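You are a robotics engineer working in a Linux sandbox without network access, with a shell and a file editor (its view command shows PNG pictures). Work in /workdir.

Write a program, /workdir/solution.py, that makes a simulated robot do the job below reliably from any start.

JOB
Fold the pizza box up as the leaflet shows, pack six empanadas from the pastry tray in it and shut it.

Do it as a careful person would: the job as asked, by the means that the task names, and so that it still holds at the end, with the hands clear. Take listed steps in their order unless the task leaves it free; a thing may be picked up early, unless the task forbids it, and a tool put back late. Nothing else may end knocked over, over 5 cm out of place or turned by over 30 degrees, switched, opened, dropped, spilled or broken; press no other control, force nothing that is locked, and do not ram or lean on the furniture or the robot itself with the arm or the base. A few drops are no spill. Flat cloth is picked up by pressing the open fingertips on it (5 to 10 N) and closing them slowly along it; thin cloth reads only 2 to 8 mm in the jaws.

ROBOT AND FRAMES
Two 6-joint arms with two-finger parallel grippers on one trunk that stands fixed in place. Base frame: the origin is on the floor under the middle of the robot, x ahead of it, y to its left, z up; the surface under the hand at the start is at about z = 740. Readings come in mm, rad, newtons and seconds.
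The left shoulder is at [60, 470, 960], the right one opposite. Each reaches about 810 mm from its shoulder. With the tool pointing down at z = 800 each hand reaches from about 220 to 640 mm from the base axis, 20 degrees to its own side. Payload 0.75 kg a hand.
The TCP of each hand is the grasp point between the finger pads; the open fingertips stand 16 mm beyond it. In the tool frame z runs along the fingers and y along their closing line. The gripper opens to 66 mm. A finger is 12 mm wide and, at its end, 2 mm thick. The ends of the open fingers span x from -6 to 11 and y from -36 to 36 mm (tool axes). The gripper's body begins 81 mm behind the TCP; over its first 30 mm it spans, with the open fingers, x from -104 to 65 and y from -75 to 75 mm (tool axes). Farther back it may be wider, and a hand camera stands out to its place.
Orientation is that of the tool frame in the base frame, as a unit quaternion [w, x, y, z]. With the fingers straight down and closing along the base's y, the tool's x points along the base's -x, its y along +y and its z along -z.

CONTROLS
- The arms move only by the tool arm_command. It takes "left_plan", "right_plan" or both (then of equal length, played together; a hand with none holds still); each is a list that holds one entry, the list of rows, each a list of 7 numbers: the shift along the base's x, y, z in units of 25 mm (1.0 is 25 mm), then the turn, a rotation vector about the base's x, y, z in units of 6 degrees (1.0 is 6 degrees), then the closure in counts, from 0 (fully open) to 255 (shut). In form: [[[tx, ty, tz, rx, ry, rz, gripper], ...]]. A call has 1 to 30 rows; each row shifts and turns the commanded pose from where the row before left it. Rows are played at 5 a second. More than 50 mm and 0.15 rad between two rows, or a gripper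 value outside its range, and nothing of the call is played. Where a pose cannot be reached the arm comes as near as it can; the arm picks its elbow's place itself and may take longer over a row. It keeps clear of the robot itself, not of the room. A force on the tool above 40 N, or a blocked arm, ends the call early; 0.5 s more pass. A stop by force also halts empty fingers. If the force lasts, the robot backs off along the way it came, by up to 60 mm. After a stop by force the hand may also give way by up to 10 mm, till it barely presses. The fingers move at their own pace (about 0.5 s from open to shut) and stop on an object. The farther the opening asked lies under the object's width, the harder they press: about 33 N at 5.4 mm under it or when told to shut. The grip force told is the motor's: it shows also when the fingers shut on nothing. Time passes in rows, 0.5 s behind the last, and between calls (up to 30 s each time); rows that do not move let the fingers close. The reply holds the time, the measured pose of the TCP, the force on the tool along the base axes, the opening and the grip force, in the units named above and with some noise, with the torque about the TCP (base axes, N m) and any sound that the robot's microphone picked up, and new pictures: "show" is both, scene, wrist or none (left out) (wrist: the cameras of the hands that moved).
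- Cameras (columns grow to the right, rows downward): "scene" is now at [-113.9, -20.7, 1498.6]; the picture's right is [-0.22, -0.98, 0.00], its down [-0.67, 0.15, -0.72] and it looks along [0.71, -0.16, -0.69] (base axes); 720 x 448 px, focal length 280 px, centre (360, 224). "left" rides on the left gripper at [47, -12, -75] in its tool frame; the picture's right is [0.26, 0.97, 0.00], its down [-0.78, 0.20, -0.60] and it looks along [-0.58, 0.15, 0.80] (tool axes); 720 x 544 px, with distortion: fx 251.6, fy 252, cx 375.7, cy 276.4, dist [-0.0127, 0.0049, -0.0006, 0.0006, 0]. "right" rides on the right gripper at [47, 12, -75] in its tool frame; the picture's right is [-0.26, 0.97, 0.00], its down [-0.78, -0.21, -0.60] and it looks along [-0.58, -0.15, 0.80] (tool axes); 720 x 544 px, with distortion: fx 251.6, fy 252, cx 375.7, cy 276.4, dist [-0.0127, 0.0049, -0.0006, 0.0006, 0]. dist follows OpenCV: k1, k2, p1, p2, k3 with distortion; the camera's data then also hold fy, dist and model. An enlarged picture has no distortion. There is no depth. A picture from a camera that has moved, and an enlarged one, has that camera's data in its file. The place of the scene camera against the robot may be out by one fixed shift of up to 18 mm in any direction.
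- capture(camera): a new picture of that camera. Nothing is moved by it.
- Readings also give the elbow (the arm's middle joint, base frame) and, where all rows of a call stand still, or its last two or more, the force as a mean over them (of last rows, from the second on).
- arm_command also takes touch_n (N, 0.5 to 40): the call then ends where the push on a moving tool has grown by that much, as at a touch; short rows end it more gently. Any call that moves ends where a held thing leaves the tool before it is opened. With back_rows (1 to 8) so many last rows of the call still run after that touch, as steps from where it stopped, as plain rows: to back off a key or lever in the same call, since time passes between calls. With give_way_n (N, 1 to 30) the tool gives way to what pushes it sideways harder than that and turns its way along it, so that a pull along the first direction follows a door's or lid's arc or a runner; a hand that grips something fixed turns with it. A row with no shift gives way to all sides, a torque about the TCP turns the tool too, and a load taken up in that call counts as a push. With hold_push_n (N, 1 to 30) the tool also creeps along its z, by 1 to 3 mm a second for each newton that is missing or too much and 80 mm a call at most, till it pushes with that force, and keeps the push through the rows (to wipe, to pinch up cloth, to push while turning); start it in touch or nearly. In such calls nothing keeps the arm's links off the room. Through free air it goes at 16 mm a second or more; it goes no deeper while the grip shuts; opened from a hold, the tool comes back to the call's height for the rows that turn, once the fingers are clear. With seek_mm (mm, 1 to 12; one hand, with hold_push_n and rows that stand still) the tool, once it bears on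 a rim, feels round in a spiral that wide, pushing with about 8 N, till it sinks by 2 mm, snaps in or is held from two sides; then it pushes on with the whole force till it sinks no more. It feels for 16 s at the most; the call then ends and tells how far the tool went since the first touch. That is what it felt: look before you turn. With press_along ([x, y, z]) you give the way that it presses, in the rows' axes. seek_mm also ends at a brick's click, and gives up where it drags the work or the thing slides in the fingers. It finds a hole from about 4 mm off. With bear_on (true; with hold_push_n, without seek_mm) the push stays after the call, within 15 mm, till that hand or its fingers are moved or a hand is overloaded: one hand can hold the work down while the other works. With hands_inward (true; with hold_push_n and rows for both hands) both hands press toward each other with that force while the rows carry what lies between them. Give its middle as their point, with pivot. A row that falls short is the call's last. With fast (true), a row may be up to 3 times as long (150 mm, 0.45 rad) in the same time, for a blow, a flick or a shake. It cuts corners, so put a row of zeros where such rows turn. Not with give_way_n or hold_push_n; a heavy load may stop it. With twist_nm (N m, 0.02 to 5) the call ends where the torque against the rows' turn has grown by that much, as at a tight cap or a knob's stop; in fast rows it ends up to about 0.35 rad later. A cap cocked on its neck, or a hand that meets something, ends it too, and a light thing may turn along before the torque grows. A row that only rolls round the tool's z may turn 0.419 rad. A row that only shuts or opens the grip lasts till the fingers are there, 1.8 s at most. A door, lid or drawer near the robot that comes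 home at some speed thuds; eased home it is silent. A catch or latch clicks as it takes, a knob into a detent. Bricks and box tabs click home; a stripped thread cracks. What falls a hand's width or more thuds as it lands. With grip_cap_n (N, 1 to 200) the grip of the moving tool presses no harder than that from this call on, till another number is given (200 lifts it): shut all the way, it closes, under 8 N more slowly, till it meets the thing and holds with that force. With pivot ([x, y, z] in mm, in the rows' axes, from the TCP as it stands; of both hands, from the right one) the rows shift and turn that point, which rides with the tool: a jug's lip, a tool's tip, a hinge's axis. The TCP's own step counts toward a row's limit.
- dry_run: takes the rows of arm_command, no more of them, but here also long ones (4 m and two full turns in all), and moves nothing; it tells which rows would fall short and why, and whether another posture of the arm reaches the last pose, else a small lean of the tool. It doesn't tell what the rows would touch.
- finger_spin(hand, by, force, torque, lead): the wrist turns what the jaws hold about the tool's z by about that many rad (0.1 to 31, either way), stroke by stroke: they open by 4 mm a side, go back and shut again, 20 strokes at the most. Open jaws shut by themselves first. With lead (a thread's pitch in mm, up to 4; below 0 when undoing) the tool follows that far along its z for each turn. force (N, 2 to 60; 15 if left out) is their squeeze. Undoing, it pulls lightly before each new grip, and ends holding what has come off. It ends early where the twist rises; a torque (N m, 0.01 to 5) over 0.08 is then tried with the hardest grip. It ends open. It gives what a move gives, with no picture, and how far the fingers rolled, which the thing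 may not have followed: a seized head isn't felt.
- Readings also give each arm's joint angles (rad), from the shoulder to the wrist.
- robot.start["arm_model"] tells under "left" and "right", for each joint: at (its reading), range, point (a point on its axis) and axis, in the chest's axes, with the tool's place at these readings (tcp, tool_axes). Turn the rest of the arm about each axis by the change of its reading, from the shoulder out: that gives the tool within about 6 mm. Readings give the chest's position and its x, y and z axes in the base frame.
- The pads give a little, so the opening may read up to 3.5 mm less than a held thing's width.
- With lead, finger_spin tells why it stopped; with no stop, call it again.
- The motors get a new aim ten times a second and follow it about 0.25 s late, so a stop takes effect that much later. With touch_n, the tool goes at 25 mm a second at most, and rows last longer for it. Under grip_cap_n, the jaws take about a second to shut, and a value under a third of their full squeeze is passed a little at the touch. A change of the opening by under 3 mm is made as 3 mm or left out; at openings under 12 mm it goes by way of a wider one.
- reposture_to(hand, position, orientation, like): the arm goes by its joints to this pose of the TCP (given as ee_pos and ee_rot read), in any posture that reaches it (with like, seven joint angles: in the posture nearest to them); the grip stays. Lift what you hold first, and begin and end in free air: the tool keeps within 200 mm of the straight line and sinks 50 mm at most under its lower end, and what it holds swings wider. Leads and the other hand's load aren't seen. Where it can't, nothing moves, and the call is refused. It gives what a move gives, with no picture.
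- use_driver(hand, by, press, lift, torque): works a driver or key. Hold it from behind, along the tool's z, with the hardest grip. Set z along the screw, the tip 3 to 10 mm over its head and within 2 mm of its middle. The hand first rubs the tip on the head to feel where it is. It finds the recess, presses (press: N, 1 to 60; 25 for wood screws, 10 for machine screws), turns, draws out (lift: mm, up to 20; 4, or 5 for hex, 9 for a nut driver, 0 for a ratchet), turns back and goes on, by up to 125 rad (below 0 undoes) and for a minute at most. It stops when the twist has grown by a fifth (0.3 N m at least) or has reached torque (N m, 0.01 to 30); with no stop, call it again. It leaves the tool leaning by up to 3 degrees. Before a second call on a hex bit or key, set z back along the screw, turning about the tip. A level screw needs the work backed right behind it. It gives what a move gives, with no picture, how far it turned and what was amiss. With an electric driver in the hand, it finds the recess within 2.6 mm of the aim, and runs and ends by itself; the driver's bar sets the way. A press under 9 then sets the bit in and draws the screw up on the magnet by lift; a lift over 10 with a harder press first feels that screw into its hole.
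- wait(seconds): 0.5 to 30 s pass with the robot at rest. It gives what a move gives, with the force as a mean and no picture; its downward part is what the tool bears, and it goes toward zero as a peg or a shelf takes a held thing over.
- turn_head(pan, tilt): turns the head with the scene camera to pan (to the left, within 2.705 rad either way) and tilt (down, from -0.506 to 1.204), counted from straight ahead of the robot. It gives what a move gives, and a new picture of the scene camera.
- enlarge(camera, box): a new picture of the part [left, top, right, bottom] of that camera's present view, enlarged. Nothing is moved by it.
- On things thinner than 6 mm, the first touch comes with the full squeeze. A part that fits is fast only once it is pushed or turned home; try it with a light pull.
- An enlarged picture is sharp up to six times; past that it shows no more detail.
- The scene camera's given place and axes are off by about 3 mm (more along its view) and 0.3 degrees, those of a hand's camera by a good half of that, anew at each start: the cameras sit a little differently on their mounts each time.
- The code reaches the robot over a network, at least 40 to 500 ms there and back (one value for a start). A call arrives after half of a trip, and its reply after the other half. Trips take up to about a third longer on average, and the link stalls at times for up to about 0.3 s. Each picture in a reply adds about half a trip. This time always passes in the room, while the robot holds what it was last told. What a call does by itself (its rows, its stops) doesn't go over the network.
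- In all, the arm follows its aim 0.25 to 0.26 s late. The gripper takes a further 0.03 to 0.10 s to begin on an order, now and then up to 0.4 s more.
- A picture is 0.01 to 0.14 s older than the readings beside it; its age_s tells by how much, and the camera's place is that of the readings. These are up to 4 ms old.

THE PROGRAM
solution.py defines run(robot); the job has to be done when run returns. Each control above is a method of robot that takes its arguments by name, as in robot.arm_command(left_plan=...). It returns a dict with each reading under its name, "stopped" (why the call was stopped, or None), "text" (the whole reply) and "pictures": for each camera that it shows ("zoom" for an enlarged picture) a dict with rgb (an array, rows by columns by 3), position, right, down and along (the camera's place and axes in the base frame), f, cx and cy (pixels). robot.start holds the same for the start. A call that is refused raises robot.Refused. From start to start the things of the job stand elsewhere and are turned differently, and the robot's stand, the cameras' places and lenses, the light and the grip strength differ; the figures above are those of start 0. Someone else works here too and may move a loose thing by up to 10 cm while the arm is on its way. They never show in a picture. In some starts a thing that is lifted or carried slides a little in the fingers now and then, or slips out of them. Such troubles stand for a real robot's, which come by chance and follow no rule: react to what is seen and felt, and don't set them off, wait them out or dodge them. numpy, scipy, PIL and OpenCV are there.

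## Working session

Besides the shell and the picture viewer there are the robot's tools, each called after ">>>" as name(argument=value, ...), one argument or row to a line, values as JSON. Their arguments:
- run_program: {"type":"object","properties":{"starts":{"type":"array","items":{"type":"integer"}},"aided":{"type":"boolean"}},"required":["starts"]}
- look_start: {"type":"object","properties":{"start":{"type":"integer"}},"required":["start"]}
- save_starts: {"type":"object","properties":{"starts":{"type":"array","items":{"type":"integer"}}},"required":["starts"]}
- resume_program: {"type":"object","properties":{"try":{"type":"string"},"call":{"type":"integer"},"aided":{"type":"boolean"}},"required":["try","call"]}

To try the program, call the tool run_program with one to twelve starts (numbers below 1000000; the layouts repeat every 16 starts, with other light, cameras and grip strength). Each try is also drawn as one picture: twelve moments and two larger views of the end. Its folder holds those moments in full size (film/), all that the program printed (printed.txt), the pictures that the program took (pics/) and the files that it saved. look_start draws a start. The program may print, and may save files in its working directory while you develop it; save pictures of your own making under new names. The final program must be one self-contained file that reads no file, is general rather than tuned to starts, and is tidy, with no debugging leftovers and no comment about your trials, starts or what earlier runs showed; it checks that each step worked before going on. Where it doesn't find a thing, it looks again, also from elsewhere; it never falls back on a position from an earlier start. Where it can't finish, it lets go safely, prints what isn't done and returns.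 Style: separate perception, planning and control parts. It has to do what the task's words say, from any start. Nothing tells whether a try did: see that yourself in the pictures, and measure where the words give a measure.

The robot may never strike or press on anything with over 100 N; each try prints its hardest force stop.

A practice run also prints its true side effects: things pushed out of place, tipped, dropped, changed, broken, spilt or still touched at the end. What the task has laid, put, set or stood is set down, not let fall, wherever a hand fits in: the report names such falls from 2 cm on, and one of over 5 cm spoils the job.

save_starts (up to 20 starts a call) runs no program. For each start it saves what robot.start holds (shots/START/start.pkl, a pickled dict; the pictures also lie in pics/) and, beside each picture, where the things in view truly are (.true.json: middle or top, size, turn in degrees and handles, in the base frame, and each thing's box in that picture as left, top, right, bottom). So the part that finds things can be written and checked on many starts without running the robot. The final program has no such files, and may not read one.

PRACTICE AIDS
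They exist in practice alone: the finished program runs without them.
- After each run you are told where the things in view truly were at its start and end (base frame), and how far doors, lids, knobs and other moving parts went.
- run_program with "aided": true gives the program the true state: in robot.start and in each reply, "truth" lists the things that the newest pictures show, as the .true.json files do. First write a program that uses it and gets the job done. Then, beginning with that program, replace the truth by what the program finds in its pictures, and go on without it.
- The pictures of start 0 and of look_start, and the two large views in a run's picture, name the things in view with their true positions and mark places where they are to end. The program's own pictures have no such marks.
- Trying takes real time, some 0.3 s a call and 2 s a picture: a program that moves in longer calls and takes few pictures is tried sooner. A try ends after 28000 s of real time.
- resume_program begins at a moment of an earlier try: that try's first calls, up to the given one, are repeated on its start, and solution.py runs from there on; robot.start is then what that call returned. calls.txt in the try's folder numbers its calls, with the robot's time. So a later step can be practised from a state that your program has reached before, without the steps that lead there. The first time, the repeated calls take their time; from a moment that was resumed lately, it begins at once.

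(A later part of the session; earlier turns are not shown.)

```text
truly, at the start (base frame, mm): pizza box middle [473.0, -325.0, 741.0], turned -169.0 degrees; empanada middle [582.0, 160.0, 758.0], turned -93.0 degrees; pizza box inside top [473.0, -327.0, 743.0], turned -169.0 degrees; empanada middle [500.0, 168.0, 758.0], turned -97.0 degrees; empanada middle [406.0, 60.0, 758.0], turned -98.0 degrees; empanada middle [489.0, 52.0, 758.0], turned -92.0 degrees; empanada middle [571.0, 44.0, 758.0], turned -99.0 degrees; empanada middle [417.0, 176.0, 758.0], turned -91.0 degrees; pizza box right front ear middle [298.0, -220.0, 741.0], turned to 0.0 degrees (shut 90.0, open 0.0); pizza box front wall middle [446.0, -192.0, 741.0], turned to -0.0 degrees (shut 90.0, open 0.0); pizza box wall top middle [440.0, -164.0, 741.0], turned to -0.0 degrees (shut 90.0, open 0.0); pizza box inner wall middle [435.0, -138.0, 741.0], turned to 0.0 degrees (shut 90.0, open 0.0); pizza box right side middle [324.0, -355.0, 741.0], turned to 0.0 degrees (shut 90.0, open 0.0); pastry tray middle [495.0, 110.0, 746.0], turned -95.0 degrees; pizza box left front ear middle [594.0, -161.0, 741.0], turned to 0.0 degrees (shut 90.0, open 0.0); pizza box left side middle [621.0, -296.0, 741.0], turned to 0.0 degrees (shut 90.0, open 0.0)
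truly, at the end (base frame, mm): pizza box middle [400.0, -211.0, 741.0], turned -178.0 degrees; empanada middle [450.0, -270.0, 757.0], turned 1.0 degrees; pizza box inside top [400.0, -213.0, 743.0], turned -178.0 degrees; empanada middle [350.0, -274.0, 757.0], turned 4.0 degrees; empanada middle [449.0, -213.0, 757.0], turned -177.0 degrees; empanada middle [344.0, -217.0, 757.0], turned 2.0 degrees; empanada middle [447.0, -154.0, 757.0], turned -179.0 degrees; empanada middle [584.0, 161.0, 758.0], turned -94.0 degrees; pizza box right back ear middle [304.0, -326.0, 766.0], turned to 82.6 degrees (shut 90.0, open 0.0); pizza box right lid wing middle [289.0, -475.0, 799.0], turned to 96.0 degrees (shut 90.0, open 0.0); pizza box back wall middle [405.0, -347.0, 745.0], turned to 7.6 degrees (shut 90.0, open 0.0); pizza box lid middle [409.0, -473.0, 780.0], turned to 9.8 degrees (shut 90.0, open 0.0); pizza box right side middle [273.0, -216.0, 766.0], turned to 88.9 degrees (shut 90.0, open 0.0); pizza box left back ear middle [504.0, -319.0, 767.0], turned to 82.6 degrees (shut 90.0, open 0.0); pizza box left lid wing middle [529.0, -466.0, 799.0], turned to 96.3 degrees (shut 90.0, open 0.0); pizza box lid flap middle [413.0, -583.0, 830.0], turned to 48.7 degrees (shut 90.0, open 0.0)
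truly, parts that move: pizza box right front ear turns from 90 (shut) to 0 (open) degrees: 0 at the start, -24.2 to 140.7 on the way, 89.6 at the end; pizza box front wall turns from 90 (shut) to 0 (open) degrees: -0 at the start, -0.1 to 90.5 on the way, 89.5 at the end; pizza box wall top turns from 90 (shut) to 0 (open) degrees: -0 at the start, -0 to 97.5 on the way, 80.7 at the end; pizza box inner wall turns from 90 (shut) to 0 (open) degrees: 0 at the start, -3.9 to 109.3 on the way, 98.3 at the end; pizza box right side turns from 90 (shut) to 0 (open) degrees: 0 at the start, 0 to 144.8 on the way, 88.9 at the end; pizza box left front ear turns from 90 (shut) to 0 (open) degrees: 0 at the start, -22.2 to 136.2 on the way, 89.6 at the end; pizza box left side turns from 90 (shut) to 0 (open) degrees: 0 at the start, 0 to 144 on the way, 88.9 at the end; pizza box right back ear turns from 90 (shut) to 0 (open) degrees: 0 at the start, -24.1 to 140.5 on the way, 82.6 at the end

start 22: the program ran to its end; ended at 2026 s after 986 calls; force stops 1, the hardest at 40 N; side effects: none; picture: runs/081_start22/film.png
truly, at the start (base frame, mm): pizza box middle [403.0, -372.0, 741.0], turned -178.0 degrees; empanada middle [327.0, -11.0, 758.0], turned -92.0 degrees; pizza box inside top [403.0, -374.0, 743.0], turned -178.0 degrees; empanada middle [421.0, 96.0, 758.0], turned -93.0 degrees; empanada middle [256.0, 112.0, 758.0], turned -91.0 degrees; empanada middle [410.0, -19.0, 758.0], turned -99.0 degrees; empanada middle [338.0, 104.0, 758.0], turned -97.0 degrees; empanada middle [245.0, -3.0, 758.0], turned -98.0 degrees; pizza box front wall middle [398.0, -236.0, 741.0], turned to -0.0 degrees (shut 90.0, open 0.0); pizza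 box wall top middle [397.0, -208.0, 741.0], turned to -0.0 degrees (shut 90.0, open 0.0); pizza box inner wall middle [396.0, -181.0, 741.0], turned to 0.0 degrees (shut 90.0, open 0.0); pizza box left side middle [554.0, -367.0, 741.0], turned to 0.0 degrees (shut 90.0, open 0.0); pizza box left front ear middle [549.0, -230.0, 741.0], turned to 0.0 degrees (shut 90.0, open 0.0); pastry tray middle [333.0, 46.0, 746.0], turned -95.0 degrees; pizza box right side middle [251.0, -378.0, 741.0], turned to 0.0 degrees (shut 90.0, open 0.0); pizza box right front ear middle [247.0, -240.0, 741.0], turned to 0.0 degrees (shut 90.0, open 0.0)
truly, at the end (base frame, mm): pizza box middle [409.0, -217.0, 741.0], turned -179.0 degrees; empanada middle [458.0, -276.0, 757.0], turned -178.0 degrees; pizza box inside top [409.0, -218.0, 743.0], turned -179.0 degrees; empanada middle [356.0, -279.0, 757.0], turned 179.0 degrees; empanada middle [456.0, -217.0, 757.0], turned 179.0 degrees; empanada middle [356.0, -221.0, 757.0], turned 1.0 degrees; empanada middle [246.0, -3.0, 758.0], turned -98.0 degrees; empanada middle [422.0, 97.0, 758.0], turned -93.0 degrees; pizza box right back ear middle [311.0, -331.0, 767.0], turned to 81.2 degrees (shut 90.0, open 0.0); pizza box right lid wing middle [294.0, -476.0, 803.0], turned to 96.7 degrees (shut 90.0, open 0.0); pizza box back wall middle [411.0, -353.0, 744.0], turned to 6.7 degrees (shut 90.0, open 0.0); pizza box lid middle [413.0, -477.0, 784.0], turned to 13.3 degrees (shut 90.0, open 0.0); pizza box right side middle [282.0, -219.0, 766.0], turned to 88.8 degrees (shut 90.0, open 0.0); pizza box left back ear middle [511.0, -327.0, 766.0], turned to 82.4 degrees (shut 90.0, open 0.0); pizza box left lid wing middle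 [534.0, -472.0, 803.0], turned to 94.8 degrees (shut 90.0, open 0.0); pizza box lid flap middle [415.0, -584.0, 839.0], turned to 48.4 degrees (shut 90.0, open 0.0)
truly, parts that move: pizza box front wall turns from 90 (shut) to 0 (open) degrees: -0 at the start, -0.1 to 91.1 on the way, 89.5 at the end; pizza box wall top turns from 90 (shut) to 0 (open) degrees: -0 at the start, -0 to 97.1 on the way, 80.4 at the end; pizza box inner wall turns from 90 (shut) to 0 (open) degrees: 0 at the start, 0 to 108.8 on the way, 98.6 at the end; pizza box left side turns from 90 (shut) to 0 (open) degrees: 0 at the start, 0 to 142.6 on the way, 89.1 at the end; pizza box left front ear turns from 90 (shut) to 0 (open) degrees: 0 at the start, -18.3 to 139.1 on the way, 89.6 at the end; pizza box right side turns from 90 (shut) to 0 (open) degrees: 0 at the start, 0 to 147.1 on the way, 88.8 at the end; pizza box right front ear turns from 90 (shut) to 0 (open) degrees: 0 at the start, -29.7 to 137.7 on the way, 89.6 at the end; pizza box back wall turns from 90 (shut) to 0 (open) degrees: -0 at the start, -0.4 to 6.7 on the way, 6.7 at the end

start 23: the program ran to its end; ended at 2108 s after 950 calls; force stops 2, the hardest at 40 N; side effects: none; picture: runs/081_start23/film.png
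truly, at the start (base frame, mm): pizza box middle [409.0, -211.0, 741.0], turned 172.0 degrees; empanada middle [394.0, 256.0, 758.0], turned -90.0 degrees; pizza box inside top [409.0, -213.0, 743.0], turned 172.0 degrees; empanada middle [481.0, 143.0, 758.0], turned -92.0 degrees; empanada middle [476.0, 259.0, 758.0], turned -86.0 degrees; empanada middle [398.0, 140.0, 758.0], turned -85.0 degrees; empanada middle [315.0, 137.0, 758.0], turned -91.0 degrees; empanada middle [311.0, 253.0, 758.0], turned -84.0 degrees; pizza box right front ear middle [278.0, -55.0, 741.0], turned to 0.0 degrees (shut 90.0, open 0.0); pizza box front wall middle [427.0, -76.0, 741.0], turned to -0.0 degrees (shut 90.0, open 0.0); pizza box wall top middle [431.0, -48.0, 741.0], turned to -0.0 degrees (shut 90.0, open 0.0); pizza box inner wall middle [434.0, -21.0, 741.0], turned to 0.0 degrees (shut 90.0, open 0.0); pizza box right side middle [259.0, -191.0, 741.0], turned to 0.0 degrees (shut 90.0, open 0.0); pastry tray middle [396.0, 198.0, 746.0], turned -88.0 degrees; pizza box left front ear middle [577.0, -95.0, 741.0], turned to 0.0 degrees (shut 90.0, open 0.0); pizza box left side middle [559.0, -231.0, 741.0], turned to 0.0 degrees (shut 90.0, open 0.0)
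truly, at the end (base frame, mm): pizza box middle [405.0, -209.0, 741.0], turned -178.0 degrees; empanada middle [463.0, -271.0, 757.0], turned 0.0 degrees; pizza box inside top [405.0, -211.0, 743.0], turned -178.0 degrees; empanada middle [358.0, -270.0, 757.0], turned 1.0 degrees; empanada middle [459.0, -209.0, 757.0], turned 0.0 degrees; empanada middle [315.0, 187.0, 758.0], turned -84.0 degrees; empanada middle [394.0, 256.0, 758.0], turned -90.0 degrees; empanada middle [477.0, 260.0, 758.0], turned -86.0 degrees; pizza box right back ear middle [309.0, -324.0, 767.0], turned to 82.2 degrees (shut 90.0, open 0.0); pizza box right lid wing middle [294.0, -469.0, 805.0], turned to 96.6 degrees (shut 90.0, open 0.0); pizza box back wall middle [409.0, -345.0, 745.0], turned to 7.6 degrees (shut 90.0, open 0.0); pizza box lid middle [413.0, -469.0, 785.0], turned to 12.9 degrees (shut 90.0, open 0.0); pizza box right side middle [278.0, -213.0, 766.0], turned to 88.9 degrees (shut 90.0, open 0.0); pizza box left back ear middle [508.0, -317.0, 766.0], turned to 83.0 degrees (shut 90.0, open 0.0); pizza box left lid wing middle [532.0, -461.0, 805.0], turned to 99.1 degrees (shut 90.0, open 0.0); pizza box lid flap middle [417.0, -575.0, 842.0], turned to 49.3 degrees (shut 90.0, open 0.0)
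truly, parts that move: pizza box right front ear turns from 90 (shut) to 0 (open) degrees: 0 at the start, -33.3 to 142.2 on the way, 89.6 at the end; pizza box front wall turns from 90 (shut) to 0 (open) degrees: -0 at the start, -0.1 to 91.5 on the way, 89.5 at the end; pizza box wall top turns from 90 (shut) to 0 (open) degrees: -0 at the start, -0 to 97.1 on the way, 80.5 at the end; pizza box inner wall turns from 90 (shut) to 0 (open) degrees: 0 at the start, -1.1 to 109.2 on the way, 98.6 at the end; pizza box right side turns from 90 (shut) to 0 (open) degrees: 0 at the start, 0 to 147.8 on the way, 88.9 at the end; pizza box left front ear turns from 90 (shut) to 0 (open) degrees: 0 at the start, -22.8 to 138.6 on the way, 89.6 at the end; pizza box left side turns from 90 (shut) to 0 (open) degrees: 0 at the start, 0 to 144.3 on the way, 89.2 at the end; pizza box left lid wing turns from 90 (shut) to 0 (open) degrees: 0 at the start, 0 to 165.5 on the way, 99.1 at the end

start 25: the program ran to its end; ended at 1970 s after 823 calls; force stops 1, the hardest at 45 N; side effects: none; picture: runs/081_start25/film.png
truly, at the start (base frame, mm): pizza box middle [373.0, -314.0, 741.0], turned 172.0 degrees; empanada middle [408.0, 30.0, 758.0], turned -97.0 degrees; pizza box inside top [373.0, -315.0, 743.0], turned 172.0 degrees; empanada middle [414.0, 146.0, 758.0], turned -91.0 degrees; empanada middle [248.0, 155.0, 758.0], turned -89.0 degrees; empanada middle [325.0, 34.0, 758.0], turned -90.0 degrees; empanada middle [331.0, 150.0, 758.0], turned -95.0 degrees; empanada middle [242.0, 39.0, 758.0], turned -96.0 degrees; pastry tray middle [328.0, 92.0, 746.0], turned -93.0 degrees; pizza box left side middle [523.0, -335.0, 741.0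], turned to 0.0 degrees (shut 90.0, open 0.0); pizza box front wall middle [392.0, -179.0, 741.0], turned to -0.0 degrees (shut 90.0, open 0.0); pizza box inner wall middle [400.0, -124.0, 741.0], turned to 0.0 degrees (shut 90.0, open 0.0); pizza box left front ear middle [542.0, -198.0, 741.0], turned to 0.0 degrees (shut 90.0, open 0.0); pizza box wall top middle [396.0, -151.0, 741.0], turned to -0.0 degrees (shut 90.0, open 0.0); pizza box back wall middle [354.0, -449.0, 741.0], turned to -0.0 degrees (shut 90.0, open 0.0); pizza box leaflet middle [705.0, -286.0, 873.0], turned -106.0 degrees
truly, at the end (base frame, mm): pizza box middle [416.0, -267.0, 742.0], turned -178.0 degrees; empanada middle [408.0, 30.0, 758.0], turned -97.0 degrees; pizza box inside top [416.0, -268.0, 743.0], turned -178.0 degrees; empanada middle [414.0, 146.0, 758.0], turned -91.0 degrees; empanada middle [248.0, 155.0, 758.0], turned -89.0 degrees; empanada middle [325.0, 34.0, 758.0], turned -90.0 degrees; empanada middle [331.0, 150.0, 758.0], turned -95.0 degrees; empanada middle [242.0, 39.0, 758.0], turned -96.0 degrees; pizza box left side middle [545.0, -262.0, 766.0], turned to 83.6 degrees (shut 90.0, open 0.0); pizza box right front ear middle [313.0, -157.0, 767.0], turned to 78.5 degrees (shut 90.0, open 0.0); pizza box left back ear middle [522.0, -374.0, 769.0], turned to 82.9 degrees (shut 90.0, open 0.0); pizza box right side middle [289.0, -272.0, 766.0], turned to 88.3 degrees (shut 90.0, open 0.0); pizza box front wall middle [410.0, -131.0, 742.0], turned to 0.3 degrees (shut 90.0, open 0.0); pizza box inner wall middle [409.0, -84.0, 763.0], turned to -0.2 degrees (shut 90.0, open 0.0); pizza box wall top middle [409.0, -104.0, 744.0], turned to 44.7 degrees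 (shut 90.0, open 0.0); pizza box back wall middle [421.0, -403.0, 742.0], turned to -0.2 degrees (shut 90.0, open 0.0)
truly, parts that move: pizza box left side turns from 90 (shut) to 0 (open) degrees: 0 at the start, 0 to 146.7 on the way, 83.6 at the end; pizza box front wall turns from 90 (shut) to 0 (open) degrees: -0 at the start, -1 to 12.9 on the way, 0.3 at the end; pizza box inner wall turns from 90 (shut) to 0 (open) degrees: 0 at the start, -1.3 to 14.4 on the way, -0.2 at the end; pizza box left front ear turns from 90 (shut) to 0 (open) degrees: 0 at the start, -28 to 141.9 on the way, 82.8 at the end; pizza box wall top turns from 90 (shut) to 0 (open) degrees: -0 at the start, -0 to 99.5 on the way, 44.7 at the end; pizza box back wall turns from 90 (shut) to 0 (open) degrees: -0 at the start, -0.2 to -0 on the way, -0.2 at the end; pizza box left back ear turns from 90 (shut) to 0 (open) degrees: 0 at the start, -28 to 142.4 on the way, 82.9 at the end; pizza box lid flap turns from 90 (shut) to 0 (open) degrees: 0 at the start, 0 to 0.1 on the way, 0 at the end

start 26: the program ran to its end; ended at 1666 s after 710 calls; force stops 0; side effects: none; picture: runs/081_start26/film.png
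truly, at the start (base frame, mm): pizza box middle [466.0, -323.0, 741.0], turned -163.0 degrees; empanada middle [339.0, 34.0, 758.0], turned 170.0 degrees; pizza box inside top [467.0, -325.0, 743.0], turned -163.0 degrees; empanada middle [347.0, 116.0, 758.0], turned 177.0 degrees; empanada middle [471.0, 187.0, 758.0], turned 178.0 degrees; empanada middle [454.0, 22.0, 758.0], turned 176.0 degrees; empanada middle [356.0, 199.0, 758.0], turned 171.0 degrees; empanada middle [463.0, 105.0, 758.0], turned 172.0 degrees; pastry tray middle [405.0, 110.0, 746.0], turned 174.0 degrees; pizza box inner wall middle [411.0, -140.0, 741.0], turned to 0.0 degrees (shut 90.0, open 0.0); pizza box wall top middle [419.0, -166.0, 741.0], turned to -0.0 degrees (shut 90.0, open 0.0); pizza box right front ear middle [282.0, -235.0, 741.0], turned to 0.0 degrees (shut 90.0, open 0.0); pizza box front wall middle [427.0, -193.0, 741.0], turned to -0.0 degrees (shut 90.0, open 0.0); pizza box right side middle [321.0, -367.0, 741.0], turned to 0.0 degrees (shut 90.0, open 0.0); pizza box left front ear middle [571.0, -148.0, 741.0], turned to 0.0 degrees (shut 90.0, open 0.0)
truly, at the end (base frame, mm): pizza box middle [387.0, -261.0, 741.0], turned 175.0 degrees; empanada middle [339.0, 34.0, 758.0], turned 170.0 degrees; pizza box inside top [387.0, -263.0, 743.0], turned 175.0 degrees; empanada middle [347.0, 116.0, 758.0], turned 177.0 degrees; empanada middle [471.0, 187.0, 758.0], turned 178.0 degrees; empanada middle [454.0, 22.0, 758.0], turned 176.0 degrees; empanada middle [356.0, 199.0, 758.0], turned 171.0 degrees; empanada middle [463.0, 105.0, 758.0], turned 172.0 degrees; pizza box left front ear middle [496.0, -160.0, 768.0], turned to 83.6 degrees (shut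 90.0, open 0.0); pizza box inner wall middle [398.0, -137.0, 804.0], turned to 22.5 degrees (shut 90.0, open 0.0); pizza box right front ear middle [299.0, -142.0, 767.0], turned to 85.2 degrees (shut 90.0, open 0.0); pizza box wall top middle [400.0, -121.0, 783.0], turned to 57.4 degrees (shut 90.0, open 0.0); pizza box front wall middle [399.0, -135.0, 761.0], turned to 51.1 degrees (shut 90.0, open 0.0); pizza box left side middle [515.0, -273.0, 766.0], turned to 85.4 degrees (shut 90.0, open 0.0); pizza box right side middle [260.0, -250.0, 766.0], turned to 87.4 degrees (shut 90.0, open 0.0); pizza box right back ear middle [277.0, -364.0, 767.0], turned to 82.0 degrees (shut 90.0, open 0.0)
truly, parts that move: pizza box inner wall turns from 90 (shut) to 0 (open) degrees: 0 at the start, -3.5 to 45.5 on the way, 22.5 at the end; pizza box wall top turns from 90 (shut) to 0 (open) degrees: -0 at the start, -0 to 101.8 on the way, 57.4 at the end; pizza box right front ear turns from 90 (shut) to 0 (open) degrees: 0 at the start, -27.3 to 141.8 on the way, 85.2 at the end; pizza box front wall turns from 90 (shut) to 0 (open) degrees: -0 at the start, -0.2 to 91.3 on the way, 51.1 at the end; pizza box right side turns from 90 (shut) to 0 (open) degrees: 0 at the start, 0 to 145.9 on the way, 87.4 at the end; pizza box left front ear turns from 90 (shut) to 0 (open) degrees: 0 at the start, -18.7 to 139.2 on the way, 83.6 at the end; pizza box right back ear turns from 90 (shut) to 0 (open) degrees: 0 at the start, -27.3 to 141.2 on the way, 82 at the end; pizza box right lid wing turns from 90 (shut) to 0 (open) degrees: 0 at the start, 0 to 0.2 on the way, 0.2 at the end

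start 27: the program ran to its end; ended at 2064 s after 797 calls; force stops 3, the hardest at 66 N; side effects: none; picture: runs/081_start27/film.png
truly, at the start (base frame, mm): pizza box middle [484.0, -330.0, 741.0], turned 177.0 degrees; empanada middle [588.0, 171.0, 758.0], turned -89.0 degrees; pizza box inside top [484.0, -331.0, 743.0], turned 177.0 degrees; empanada middle [422.0, 175.0, 758.0], turned -87.0 degrees; empanada middle [505.0, 173.0, 758.0], turned -93.0 degrees; empanada middle [502.0, 57.0, 758.0], turned -88.0 degrees; empanada middle [419.0, 59.0, 758.0], turned -94.0 degrees; empanada middle [585.0, 55.0, 758.0], turned -95.0 degrees; pizza box front wall middle [492.0, -194.0, 741.0], turned to -0.0 degrees (shut 90.0, open 0.0); pizza box right side middle [334.0, -321.0, 741.0], turned to 0.0 degrees (shut 90.0, open 0.0); pizza box right front ear middle [342.0, -184.0, 741.0], turned to 0.0 degrees (shut 90.0, open 0.0); pizza box wall top middle [494.0, -166.0, 741.0], turned to -0.0 degrees (shut 90.0, open 0.0); pizza box inner wall middle [496.0, -139.0, 741.0], turned to 0.0 degrees (shut 90.0, open 0.0); pizza box back wall middle [476.0, -466.0, 741.0], turned to -0.0 degrees (shut 90.0, open 0.0); pizza box right back ear middle [326.0, -456.0, 741.0], turned to 0.0 degrees (shut 90.0, open 0.0); pizza box left side middle [635.0, -339.0, 741.0], turned to 0.0 degrees (shut 90.0, open 0.0)
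truly, at the end (base frame, mm): pizza box middle [410.0, -264.0, 742.0], turned -178.0 degrees; empanada middle [588.0, 171.0, 758.0], turned -89.0 degrees; pizza box inside top [410.0, -266.0, 743.0], turned -178.0 degrees; empanada middle [422.0, 175.0, 758.0], turned -87.0 degrees; empanada middle [502.0, 57.0, 758.0], turned -88.0 degrees; empanada middle [419.0, 59.0, 758.0], turned -94.0 degrees; empanada middle [585.0, 55.0, 758.0], turned -95.0 degrees; pizza box inner wall middle [406.0, -138.0, 807.0], turned to 26.1 degrees (shut 90.0, open 0.0); pizza box right front ear middle [308.0, -156.0, 768.0], turned to 84.6 degrees (shut 90.0, open 0.0); pizza box left side middle [539.0, -260.0, 766.0], turned to 84.8 degrees (shut 90.0, open 0.0); pizza box wall top middle [406.0, -123.0, 784.0], turned to 45.7 degrees (shut 90.0, open 0.0); pizza box left back ear middle [515.0, -373.0, 768.0], turned to 82.4 degrees (shut 90.0, open 0.0); pizza box front wall middle [406.0, -138.0, 761.0], turned to 52.7 degrees (shut 90.0, open 0.0); pizza box right side middle [282.0, -268.0, 766.0], turned to 86.3 degrees (shut 90.0, open 0.0); pizza box back wall middle [414.0, -400.0, 741.0], turned to -0.0 degrees (shut 90.0, open 0.0); pizza box left front ear middle [506.0, -150.0, 769.0], turned to 83.5 degrees (shut 90.0, open 0.0)
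truly, parts that move: pizza box front wall turns from 90 (shut) to 0 (open) degrees: -0 at the start, -0.1 to 92.1 on the way, 52.7 at the end; pizza box right side turns from 90 (shut) to 0 (open) degrees: 0 at the start, 0 to 144 on the way, 86.3 at the end; pizza box right front ear turns from 90 (shut) to 0 (open) degrees: 0 at the start, -22.1 to 141.9 on the way, 84.6 at the end; pizza box wall top turns from 90 (shut) to 0 (open) degrees: -0 at the start, -0 to 78.5 on the way, 45.7 at the end; pizza box inner wall turns from 90 (shut) to 0 (open) degrees: 0 at the start, -1.1 to 50.6 on the way, 26.1 at the end; pizza box back wall turns from 90 (shut) to 0 (open) degrees: -0 at the start, -0.2 to 0.2 on the way, -0 at the end; pizza box right back ear turns from 90 (shut) to 0 (open) degrees: 0 at the start, -22.1 to 141.9 on the way, 82.5 at the end; pizza box left side turns from 90 (shut) to 0 (open) degrees: 0 at the start, 0 to 141.7 on the way, 84.8 at the end

start 28: the program ran to its end; ended at 1738 s after 777 calls; force stops 0; side effects: none; picture: runs/081_start28/film.png
truly, at the start (base frame, mm): pizza box middle [320.0, -305.0, 741.0], turned -171.0 degrees; empanada middle [403.0, 53.0, 758.0], turned -94.0 degrees; pizza box inside top [320.0, -307.0, 743.0], turned -171.0 degrees; empanada middle [320.0, 170.0, 758.0], turned -92.0 degrees; empanada middle [237.0, 54.0, 758.0], turned -93.0 degrees; empanada middle [320.0, 54.0, 758.0], turned -87.0 degrees; empanada middle [237.0, 170.0, 758.0], turned -86.0 degrees; empanada middle [403.0, 169.0, 758.0], turned -88.0 degrees; pizza box left front ear middle [446.0, -145.0, 741.0], turned to 0.0 degrees (shut 90.0, open 0.0); pizza box front wall middle [298.0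, -171.0, 741.0], turned to -0.0 degrees (shut 90.0, open 0.0); pizza box wall top middle [293.0, -143.0, 741.0], turned to -0.0 degrees (shut 90.0, open 0.0); pastry tray middle [321.0, 112.0, 746.0], turned -90.0 degrees; pizza box inner wall middle [289.0, -116.0, 741.0], turned to 0.0 degrees (shut 90.0, open 0.0); pizza box left side middle [469.0, -280.0, 741.0], turned to 0.0 degrees (shut 90.0, open 0.0); pizza box right side middle [171.0, -330.0, 741.0], turned to 0.0 degrees (shut 90.0, open 0.0); pizza box left back ear middle [491.0, -414.0, 741.0], turned to 0.0 degrees (shut 90.0, open 0.0)
truly, at the end (base frame, mm): pizza box middle [405.0, -260.0, 742.0], turned -178.0 degrees; empanada middle [403.0, 53.0, 758.0], turned -94.0 degrees; pizza box inside top [405.0, -262.0, 743.0], turned -178.0 degrees; empanada middle [320.0, 170.0, 758.0], turned -92.0 degrees; empanada middle [237.0, 54.0, 758.0], turned -93.0 degrees; empanada middle [320.0, 54.0, 758.0], turned -87.0 degrees; empanada middle [237.0, 170.0, 758.0], turned -86.0 degrees; empanada middle [403.0, 169.0, 758.0], turned -88.0 degrees; pizza box left side middle [535.0, -257.0, 766.0], turned to 80.7 degrees (shut 90.0, open 0.0); pizza box right front ear middle [303.0, -149.0, 767.0], turned to 78.9 degrees (shut 90.0, open 0.0); pizza box left back ear middle [511.0, -368.0, 770.0], turned to 84.2 degrees (shut 90.0, open 0.0); pizza box right side middle [277.0, -263.0, 766.0], turned to 87.6 degrees (shut 90.0, open 0.0); pizza box front wall middle [401.0, -124.0, 742.0], turned to 0.5 degrees (shut 90.0, open 0.0); pizza box inner wall middle [400.0, -76.0, 762.0], turned to -1.5 degrees (shut 90.0, open 0.0); pizza box wall top middle [400.0, -97.0, 744.0], turned to 41.1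 degrees (shut 90.0, open 0.0); pizza box back wall middle [408.0, -396.0, 742.0], turned to -0.1 degrees (shut 90.0, open 0.0)
truly, parts that move: pizza box left front ear turns from 90 (shut) to 0 (open) degrees: 0 at the start, -16.9 to 140.7 on the way, 82.2 at the end; pizza box front wall turns from 90 (shut) to 0 (open) degrees: -0 at the start, -0.1 to 12.6 on the way, 0.5 at the end; pizza box wall top turns from 90 (shut) to 0 (open) degrees: -0 at the start, -0 to 97.5 on the way, 41.1 at the end; pizza box inner wall turns from 90 (shut) to 0 (open) degrees: 0 at the start, -2.4 to 14.9 on the way, -1.5 at the end; pizza box left side turns from 90 (shut) to 0 (open) degrees: 0 at the start, 0 to 142.1 on the way, 80.7 at the end; pizza box right side turns from 90 (shut) to 0 (open) degrees: 0 at the start, 0 to 146.2 on the way, 87.6 at the end; pizza box left back ear turns from 90 (shut) to 0 (open) degrees: 0 at the start, -16.9 to 144.3 on the way, 84.2 at the end; pizza box lid turns from 90 (shut) to 0 (open) degrees: 0 at the start, 0 to 0 on the way, 0 at the end

start 29: the program ran to its end; ended at 2081 s after 807 calls; force stops 2, the hardest at 43 N; side effects: none; picture: runs/081_start29/film.png
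truly, at the start (base frame, mm): pizza box middle [311.0, -311.0, 741.0], turned -176.0 degrees; empanada middle [258.0, 29.0, 758.0], turned -90.0 degrees; pizza box inside top [311.0, -313.0, 743.0], turned -176.0 degrees; empanada middle [423.0, 37.0, 758.0], turned -91.0 degrees; empanada middle [341.0, 33.0, 758.0], turned -84.0 degrees; empanada middle [335.0, 149.0, 758.0], turned -89.0 degrees; empanada middle [418.0, 153.0, 758.0], turned -85.0 degrees; empanada middle [252.0, 145.0, 758.0], turned -83.0 degrees; pizza box front wall middle [302.0, -175.0, 741.0], turned to -0.0 degrees (shut 90.0, open 0.0); pizza box wall top middle [300.0, -148.0, 741.0], turned to -0.0 degrees (shut 90.0, open 0.0); pizza box left front ear middle [452.0, -164.0, 741.0], turned to 0.0 degrees (shut 90.0, open 0.0); pizza box inner wall middle [298.0, -120.0, 741.0], turned to 0.0 degrees (shut 90.0, open 0.0); pizza box left side middle [462.0, -301.0, 741.0], turned to 0.0 degrees (shut 90.0, open 0.0); pastry tray middle [338.0, 91.0, 746.0], turned -87.0 degrees; pizza box leaflet middle [670.0, -225.0, 873.0], turned -94.0 degrees; pizza box right side middle [160.0, -322.0, 741.0], turned to 0.0 degrees (shut 90.0, open 0.0)
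truly, at the end (base frame, mm): pizza box middle [404.0, -256.0, 741.0], turned -177.0 degrees; empanada middle [258.0, 29.0, 758.0], turned -90.0 degrees; pizza box inside top [404.0, -258.0, 743.0], turned -177.0 degrees; empanada middle [423.0, 37.0, 758.0], turned -91.0 degrees; empanada middle [341.0, 33.0, 758.0], turned -84.0 degrees; empanada middle [335.0, 149.0, 758.0], turned -89.0 degrees; empanada middle [418.0, 153.0, 758.0], turned -85.0 degrees; empanada middle [252.0, 145.0, 758.0], turned -83.0 degrees; pizza box right front ear middle [300.0, -147.0, 767.0], turned to 79.6 degrees (shut 90.0, open 0.0); pizza box left side middle [533.0, -250.0, 766.0], turned to 84.1 degrees (shut 90.0, open 0.0); pizza box left back ear middle [511.0, -362.0, 769.0], turned to 85.5 degrees (shut 90.0, open 0.0); pizza box right side middle [277.0, -262.0, 766.0], turned to 87.9 degrees (shut 90.0, open 0.0); pizza box front wall middle [398.0, -120.0, 743.0], turned to 2.8 degrees (shut 90.0, open 0.0); pizza box inner wall middle [395.0, -76.0, 768.0], turned to 8.1 degrees (shut 90.0, open 0.0); pizza box wall top middle [396.0, -93.0, 746.0], turned to 41.1 degrees (shut 90.0, open 0.0); pizza box back wall middle [410.0, -392.0, 742.0], turned to 0.0 degrees (shut 90.0, open 0.0)
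truly, parts that move: pizza box front wall turns from 90 (shut) to 0 (open) degrees: -0 at the start, -0.1 to 16.3 on the way, 2.8 at the end; pizza box wall top turns from 90 (shut) to 0 (open) degrees: -0 at the start, -0 to 93.8 on the way, 41.1 at the end; pizza box left front ear turns from 90 (shut) to 0 (open) degrees: 0 at the start, -20.6 to 145.3 on the way, 85.1 at the end; pizza box inner wall turns from 90 (shut) to 0 (open) degrees: 0 at the start, -0.9 to 26.6 on the way, 8.1 at the end; pizza box left side turns from 90 (shut) to 0 (open) degrees: 0 at the start, 0 to 143.5 on the way, 84.1 at the end; pizza box right side turns from 90 (shut) to 0 (open) degrees: 0 at the start, 0 to 146.5 on the way, 87.9 at the end; pizza box back wall turns from 90 (shut) to 0 (open) degrees: -0 at the start, -0.2 to -0 on the way, 0 at the end; pizza box lid flap turns from 90 (shut) to 0 (open) degrees: 0 at the start, 0 to 0 on the way, 0 at the end

start 30: the program ran to its end; ended at 2301 s after 1031 calls; force stops 0; side effects: none; picture: runs/081_start30/film.png
truly, at the start (base frame, mm): pizza box middle [383.0, -276.0, 741.0], turned 173.0 degrees; empanada middle [395.0, 81.0, 758.0], turned -105.0 degrees; pizza box inside top [383.0, -278.0, 743.0], turned 173.0 degrees; empanada middle [255.0, 228.0, 758.0], turned -97.0 degrees; empanada middle [337.0, 211.0, 758.0], turned -103.0 degrees; empanada middle [232.0, 114.0, 758.0], turned -104.0 degrees; empanada middle [314.0, 98.0, 758.0], turned -98.0 degrees; empanada middle [418.0, 195.0, 758.0], turned -99.0 degrees; pastry tray middle [326.0, 154.0, 746.0], turned -101.0 degrees; pizza box wall top middle [402.0, -113.0, 741.0], turned to -0.0 degrees (shut 90.0, open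 0.0); pizza box front wall middle [399.0, -141.0, 741.0], turned to -0.0 degrees (shut 90.0, open 0.0); pizza box inner wall middle [406.0, -86.0, 741.0], turned to 0.0 degrees (shut 90.0, open 0.0); pizza box right front ear middle [249.0, -122.0, 741.0], turned to 0.0 degrees (shut 90.0, open 0.0); pizza box right side middle [233.0, -259.0, 741.0], turned to 0.0 degrees (shut 90.0, open 0.0); pizza box left front ear middle [549.0, -157.0, 741.0], turned to 0.0 degrees (shut 90.0, open 0.0); pizza box left side middle [534.0, -294.0, 741.0], turned to 0.0 degrees (shut 90.0, open 0.0)
truly, at the end (base frame, mm): pizza box middle [412.0, -218.0, 741.0], turned -179.0 degrees; empanada middle [466.0, -277.0, 757.0], turned -179.0 degrees; pizza box inside top [412.0, -220.0, 743.0], turned -179.0 degrees; empanada middle [357.0, -279.0, 757.0], turned -178.0 degrees; empanada middle [458.0, -218.0, 757.0], turned 179.0 degrees; empanada middle [358.0, -219.0, 757.0], turned 179.0 degrees; empanada middle [259.0, 109.0, 758.0], turned -101.0 degrees; empanada middle [418.0, 195.0, 758.0], turned -99.0 degrees; pizza box right back ear middle [314.0, -331.0, 767.0], turned to 82.5 degrees (shut 90.0, open 0.0); pizza box right lid wing middle [297.0, -479.0, 800.0], turned to 97.4 degrees (shut 90.0, open 0.0); pizza box back wall middle [414.0, -354.0, 746.0], turned to 9.3 degrees (shut 90.0, open 0.0); pizza box lid middle [416.0, -480.0, 781.0], turned to 7.9 degrees (shut 90.0, open 0.0); pizza box right side middle [285.0, -220.0, 766.0], turned to 88.8 degrees (shut 90.0, open 0.0); pizza box left back ear middle [514.0, -327.0, 767.0], turned to 84.7 degrees (shut 90.0, open 0.0); pizza box left lid wing middle [536.0, -476.0, 801.0], turned to 95.4 degrees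 (shut 90.0, open 0.0); pizza box wall top middle [411.0, -109.0, 791.0], turned to 81.0 degrees (shut 90.0, open 0.0)
truly, parts that move: pizza box wall top turns from 90 (shut) to 0 (open) degrees: -0 at the start, -0 to 97.7 on the way, 81 at the end; pizza box front wall turns from 90 (shut) to 0 (open) degrees: -0 at the start, -0.1 to 90.4 on the way, 89.5 at the end; pizza box inner wall turns from 90 (shut) to 0 (open) degrees: 0 at the start, -1.2 to 108.8 on the way, 98 at the end; pizza box right front ear turns from 90 (shut) to 0 (open) degrees: 0 at the start, -24.7 to 141.2 on the way, 89.6 at the end; pizza box right side turns from 90 (shut) to 0 (open) degrees: 0 at the start, 0 to 145 on the way, 88.8 at the end; pizza box left front ear turns from 90 (shut) to 0 (open) degrees: 0 at the start, -21.2 to 141.9 on the way, 89.6 at the end; pizza box left side turns from 90 (shut) to 0 (open) degrees: 0 at the start, 0 to 143.7 on the way, 88.8 at the end; pizza box left lid wing turns from 90 (shut) to 0 (open) degrees: 0 at the start, 0 to 159.7 on the way, 95.4 at the end
```

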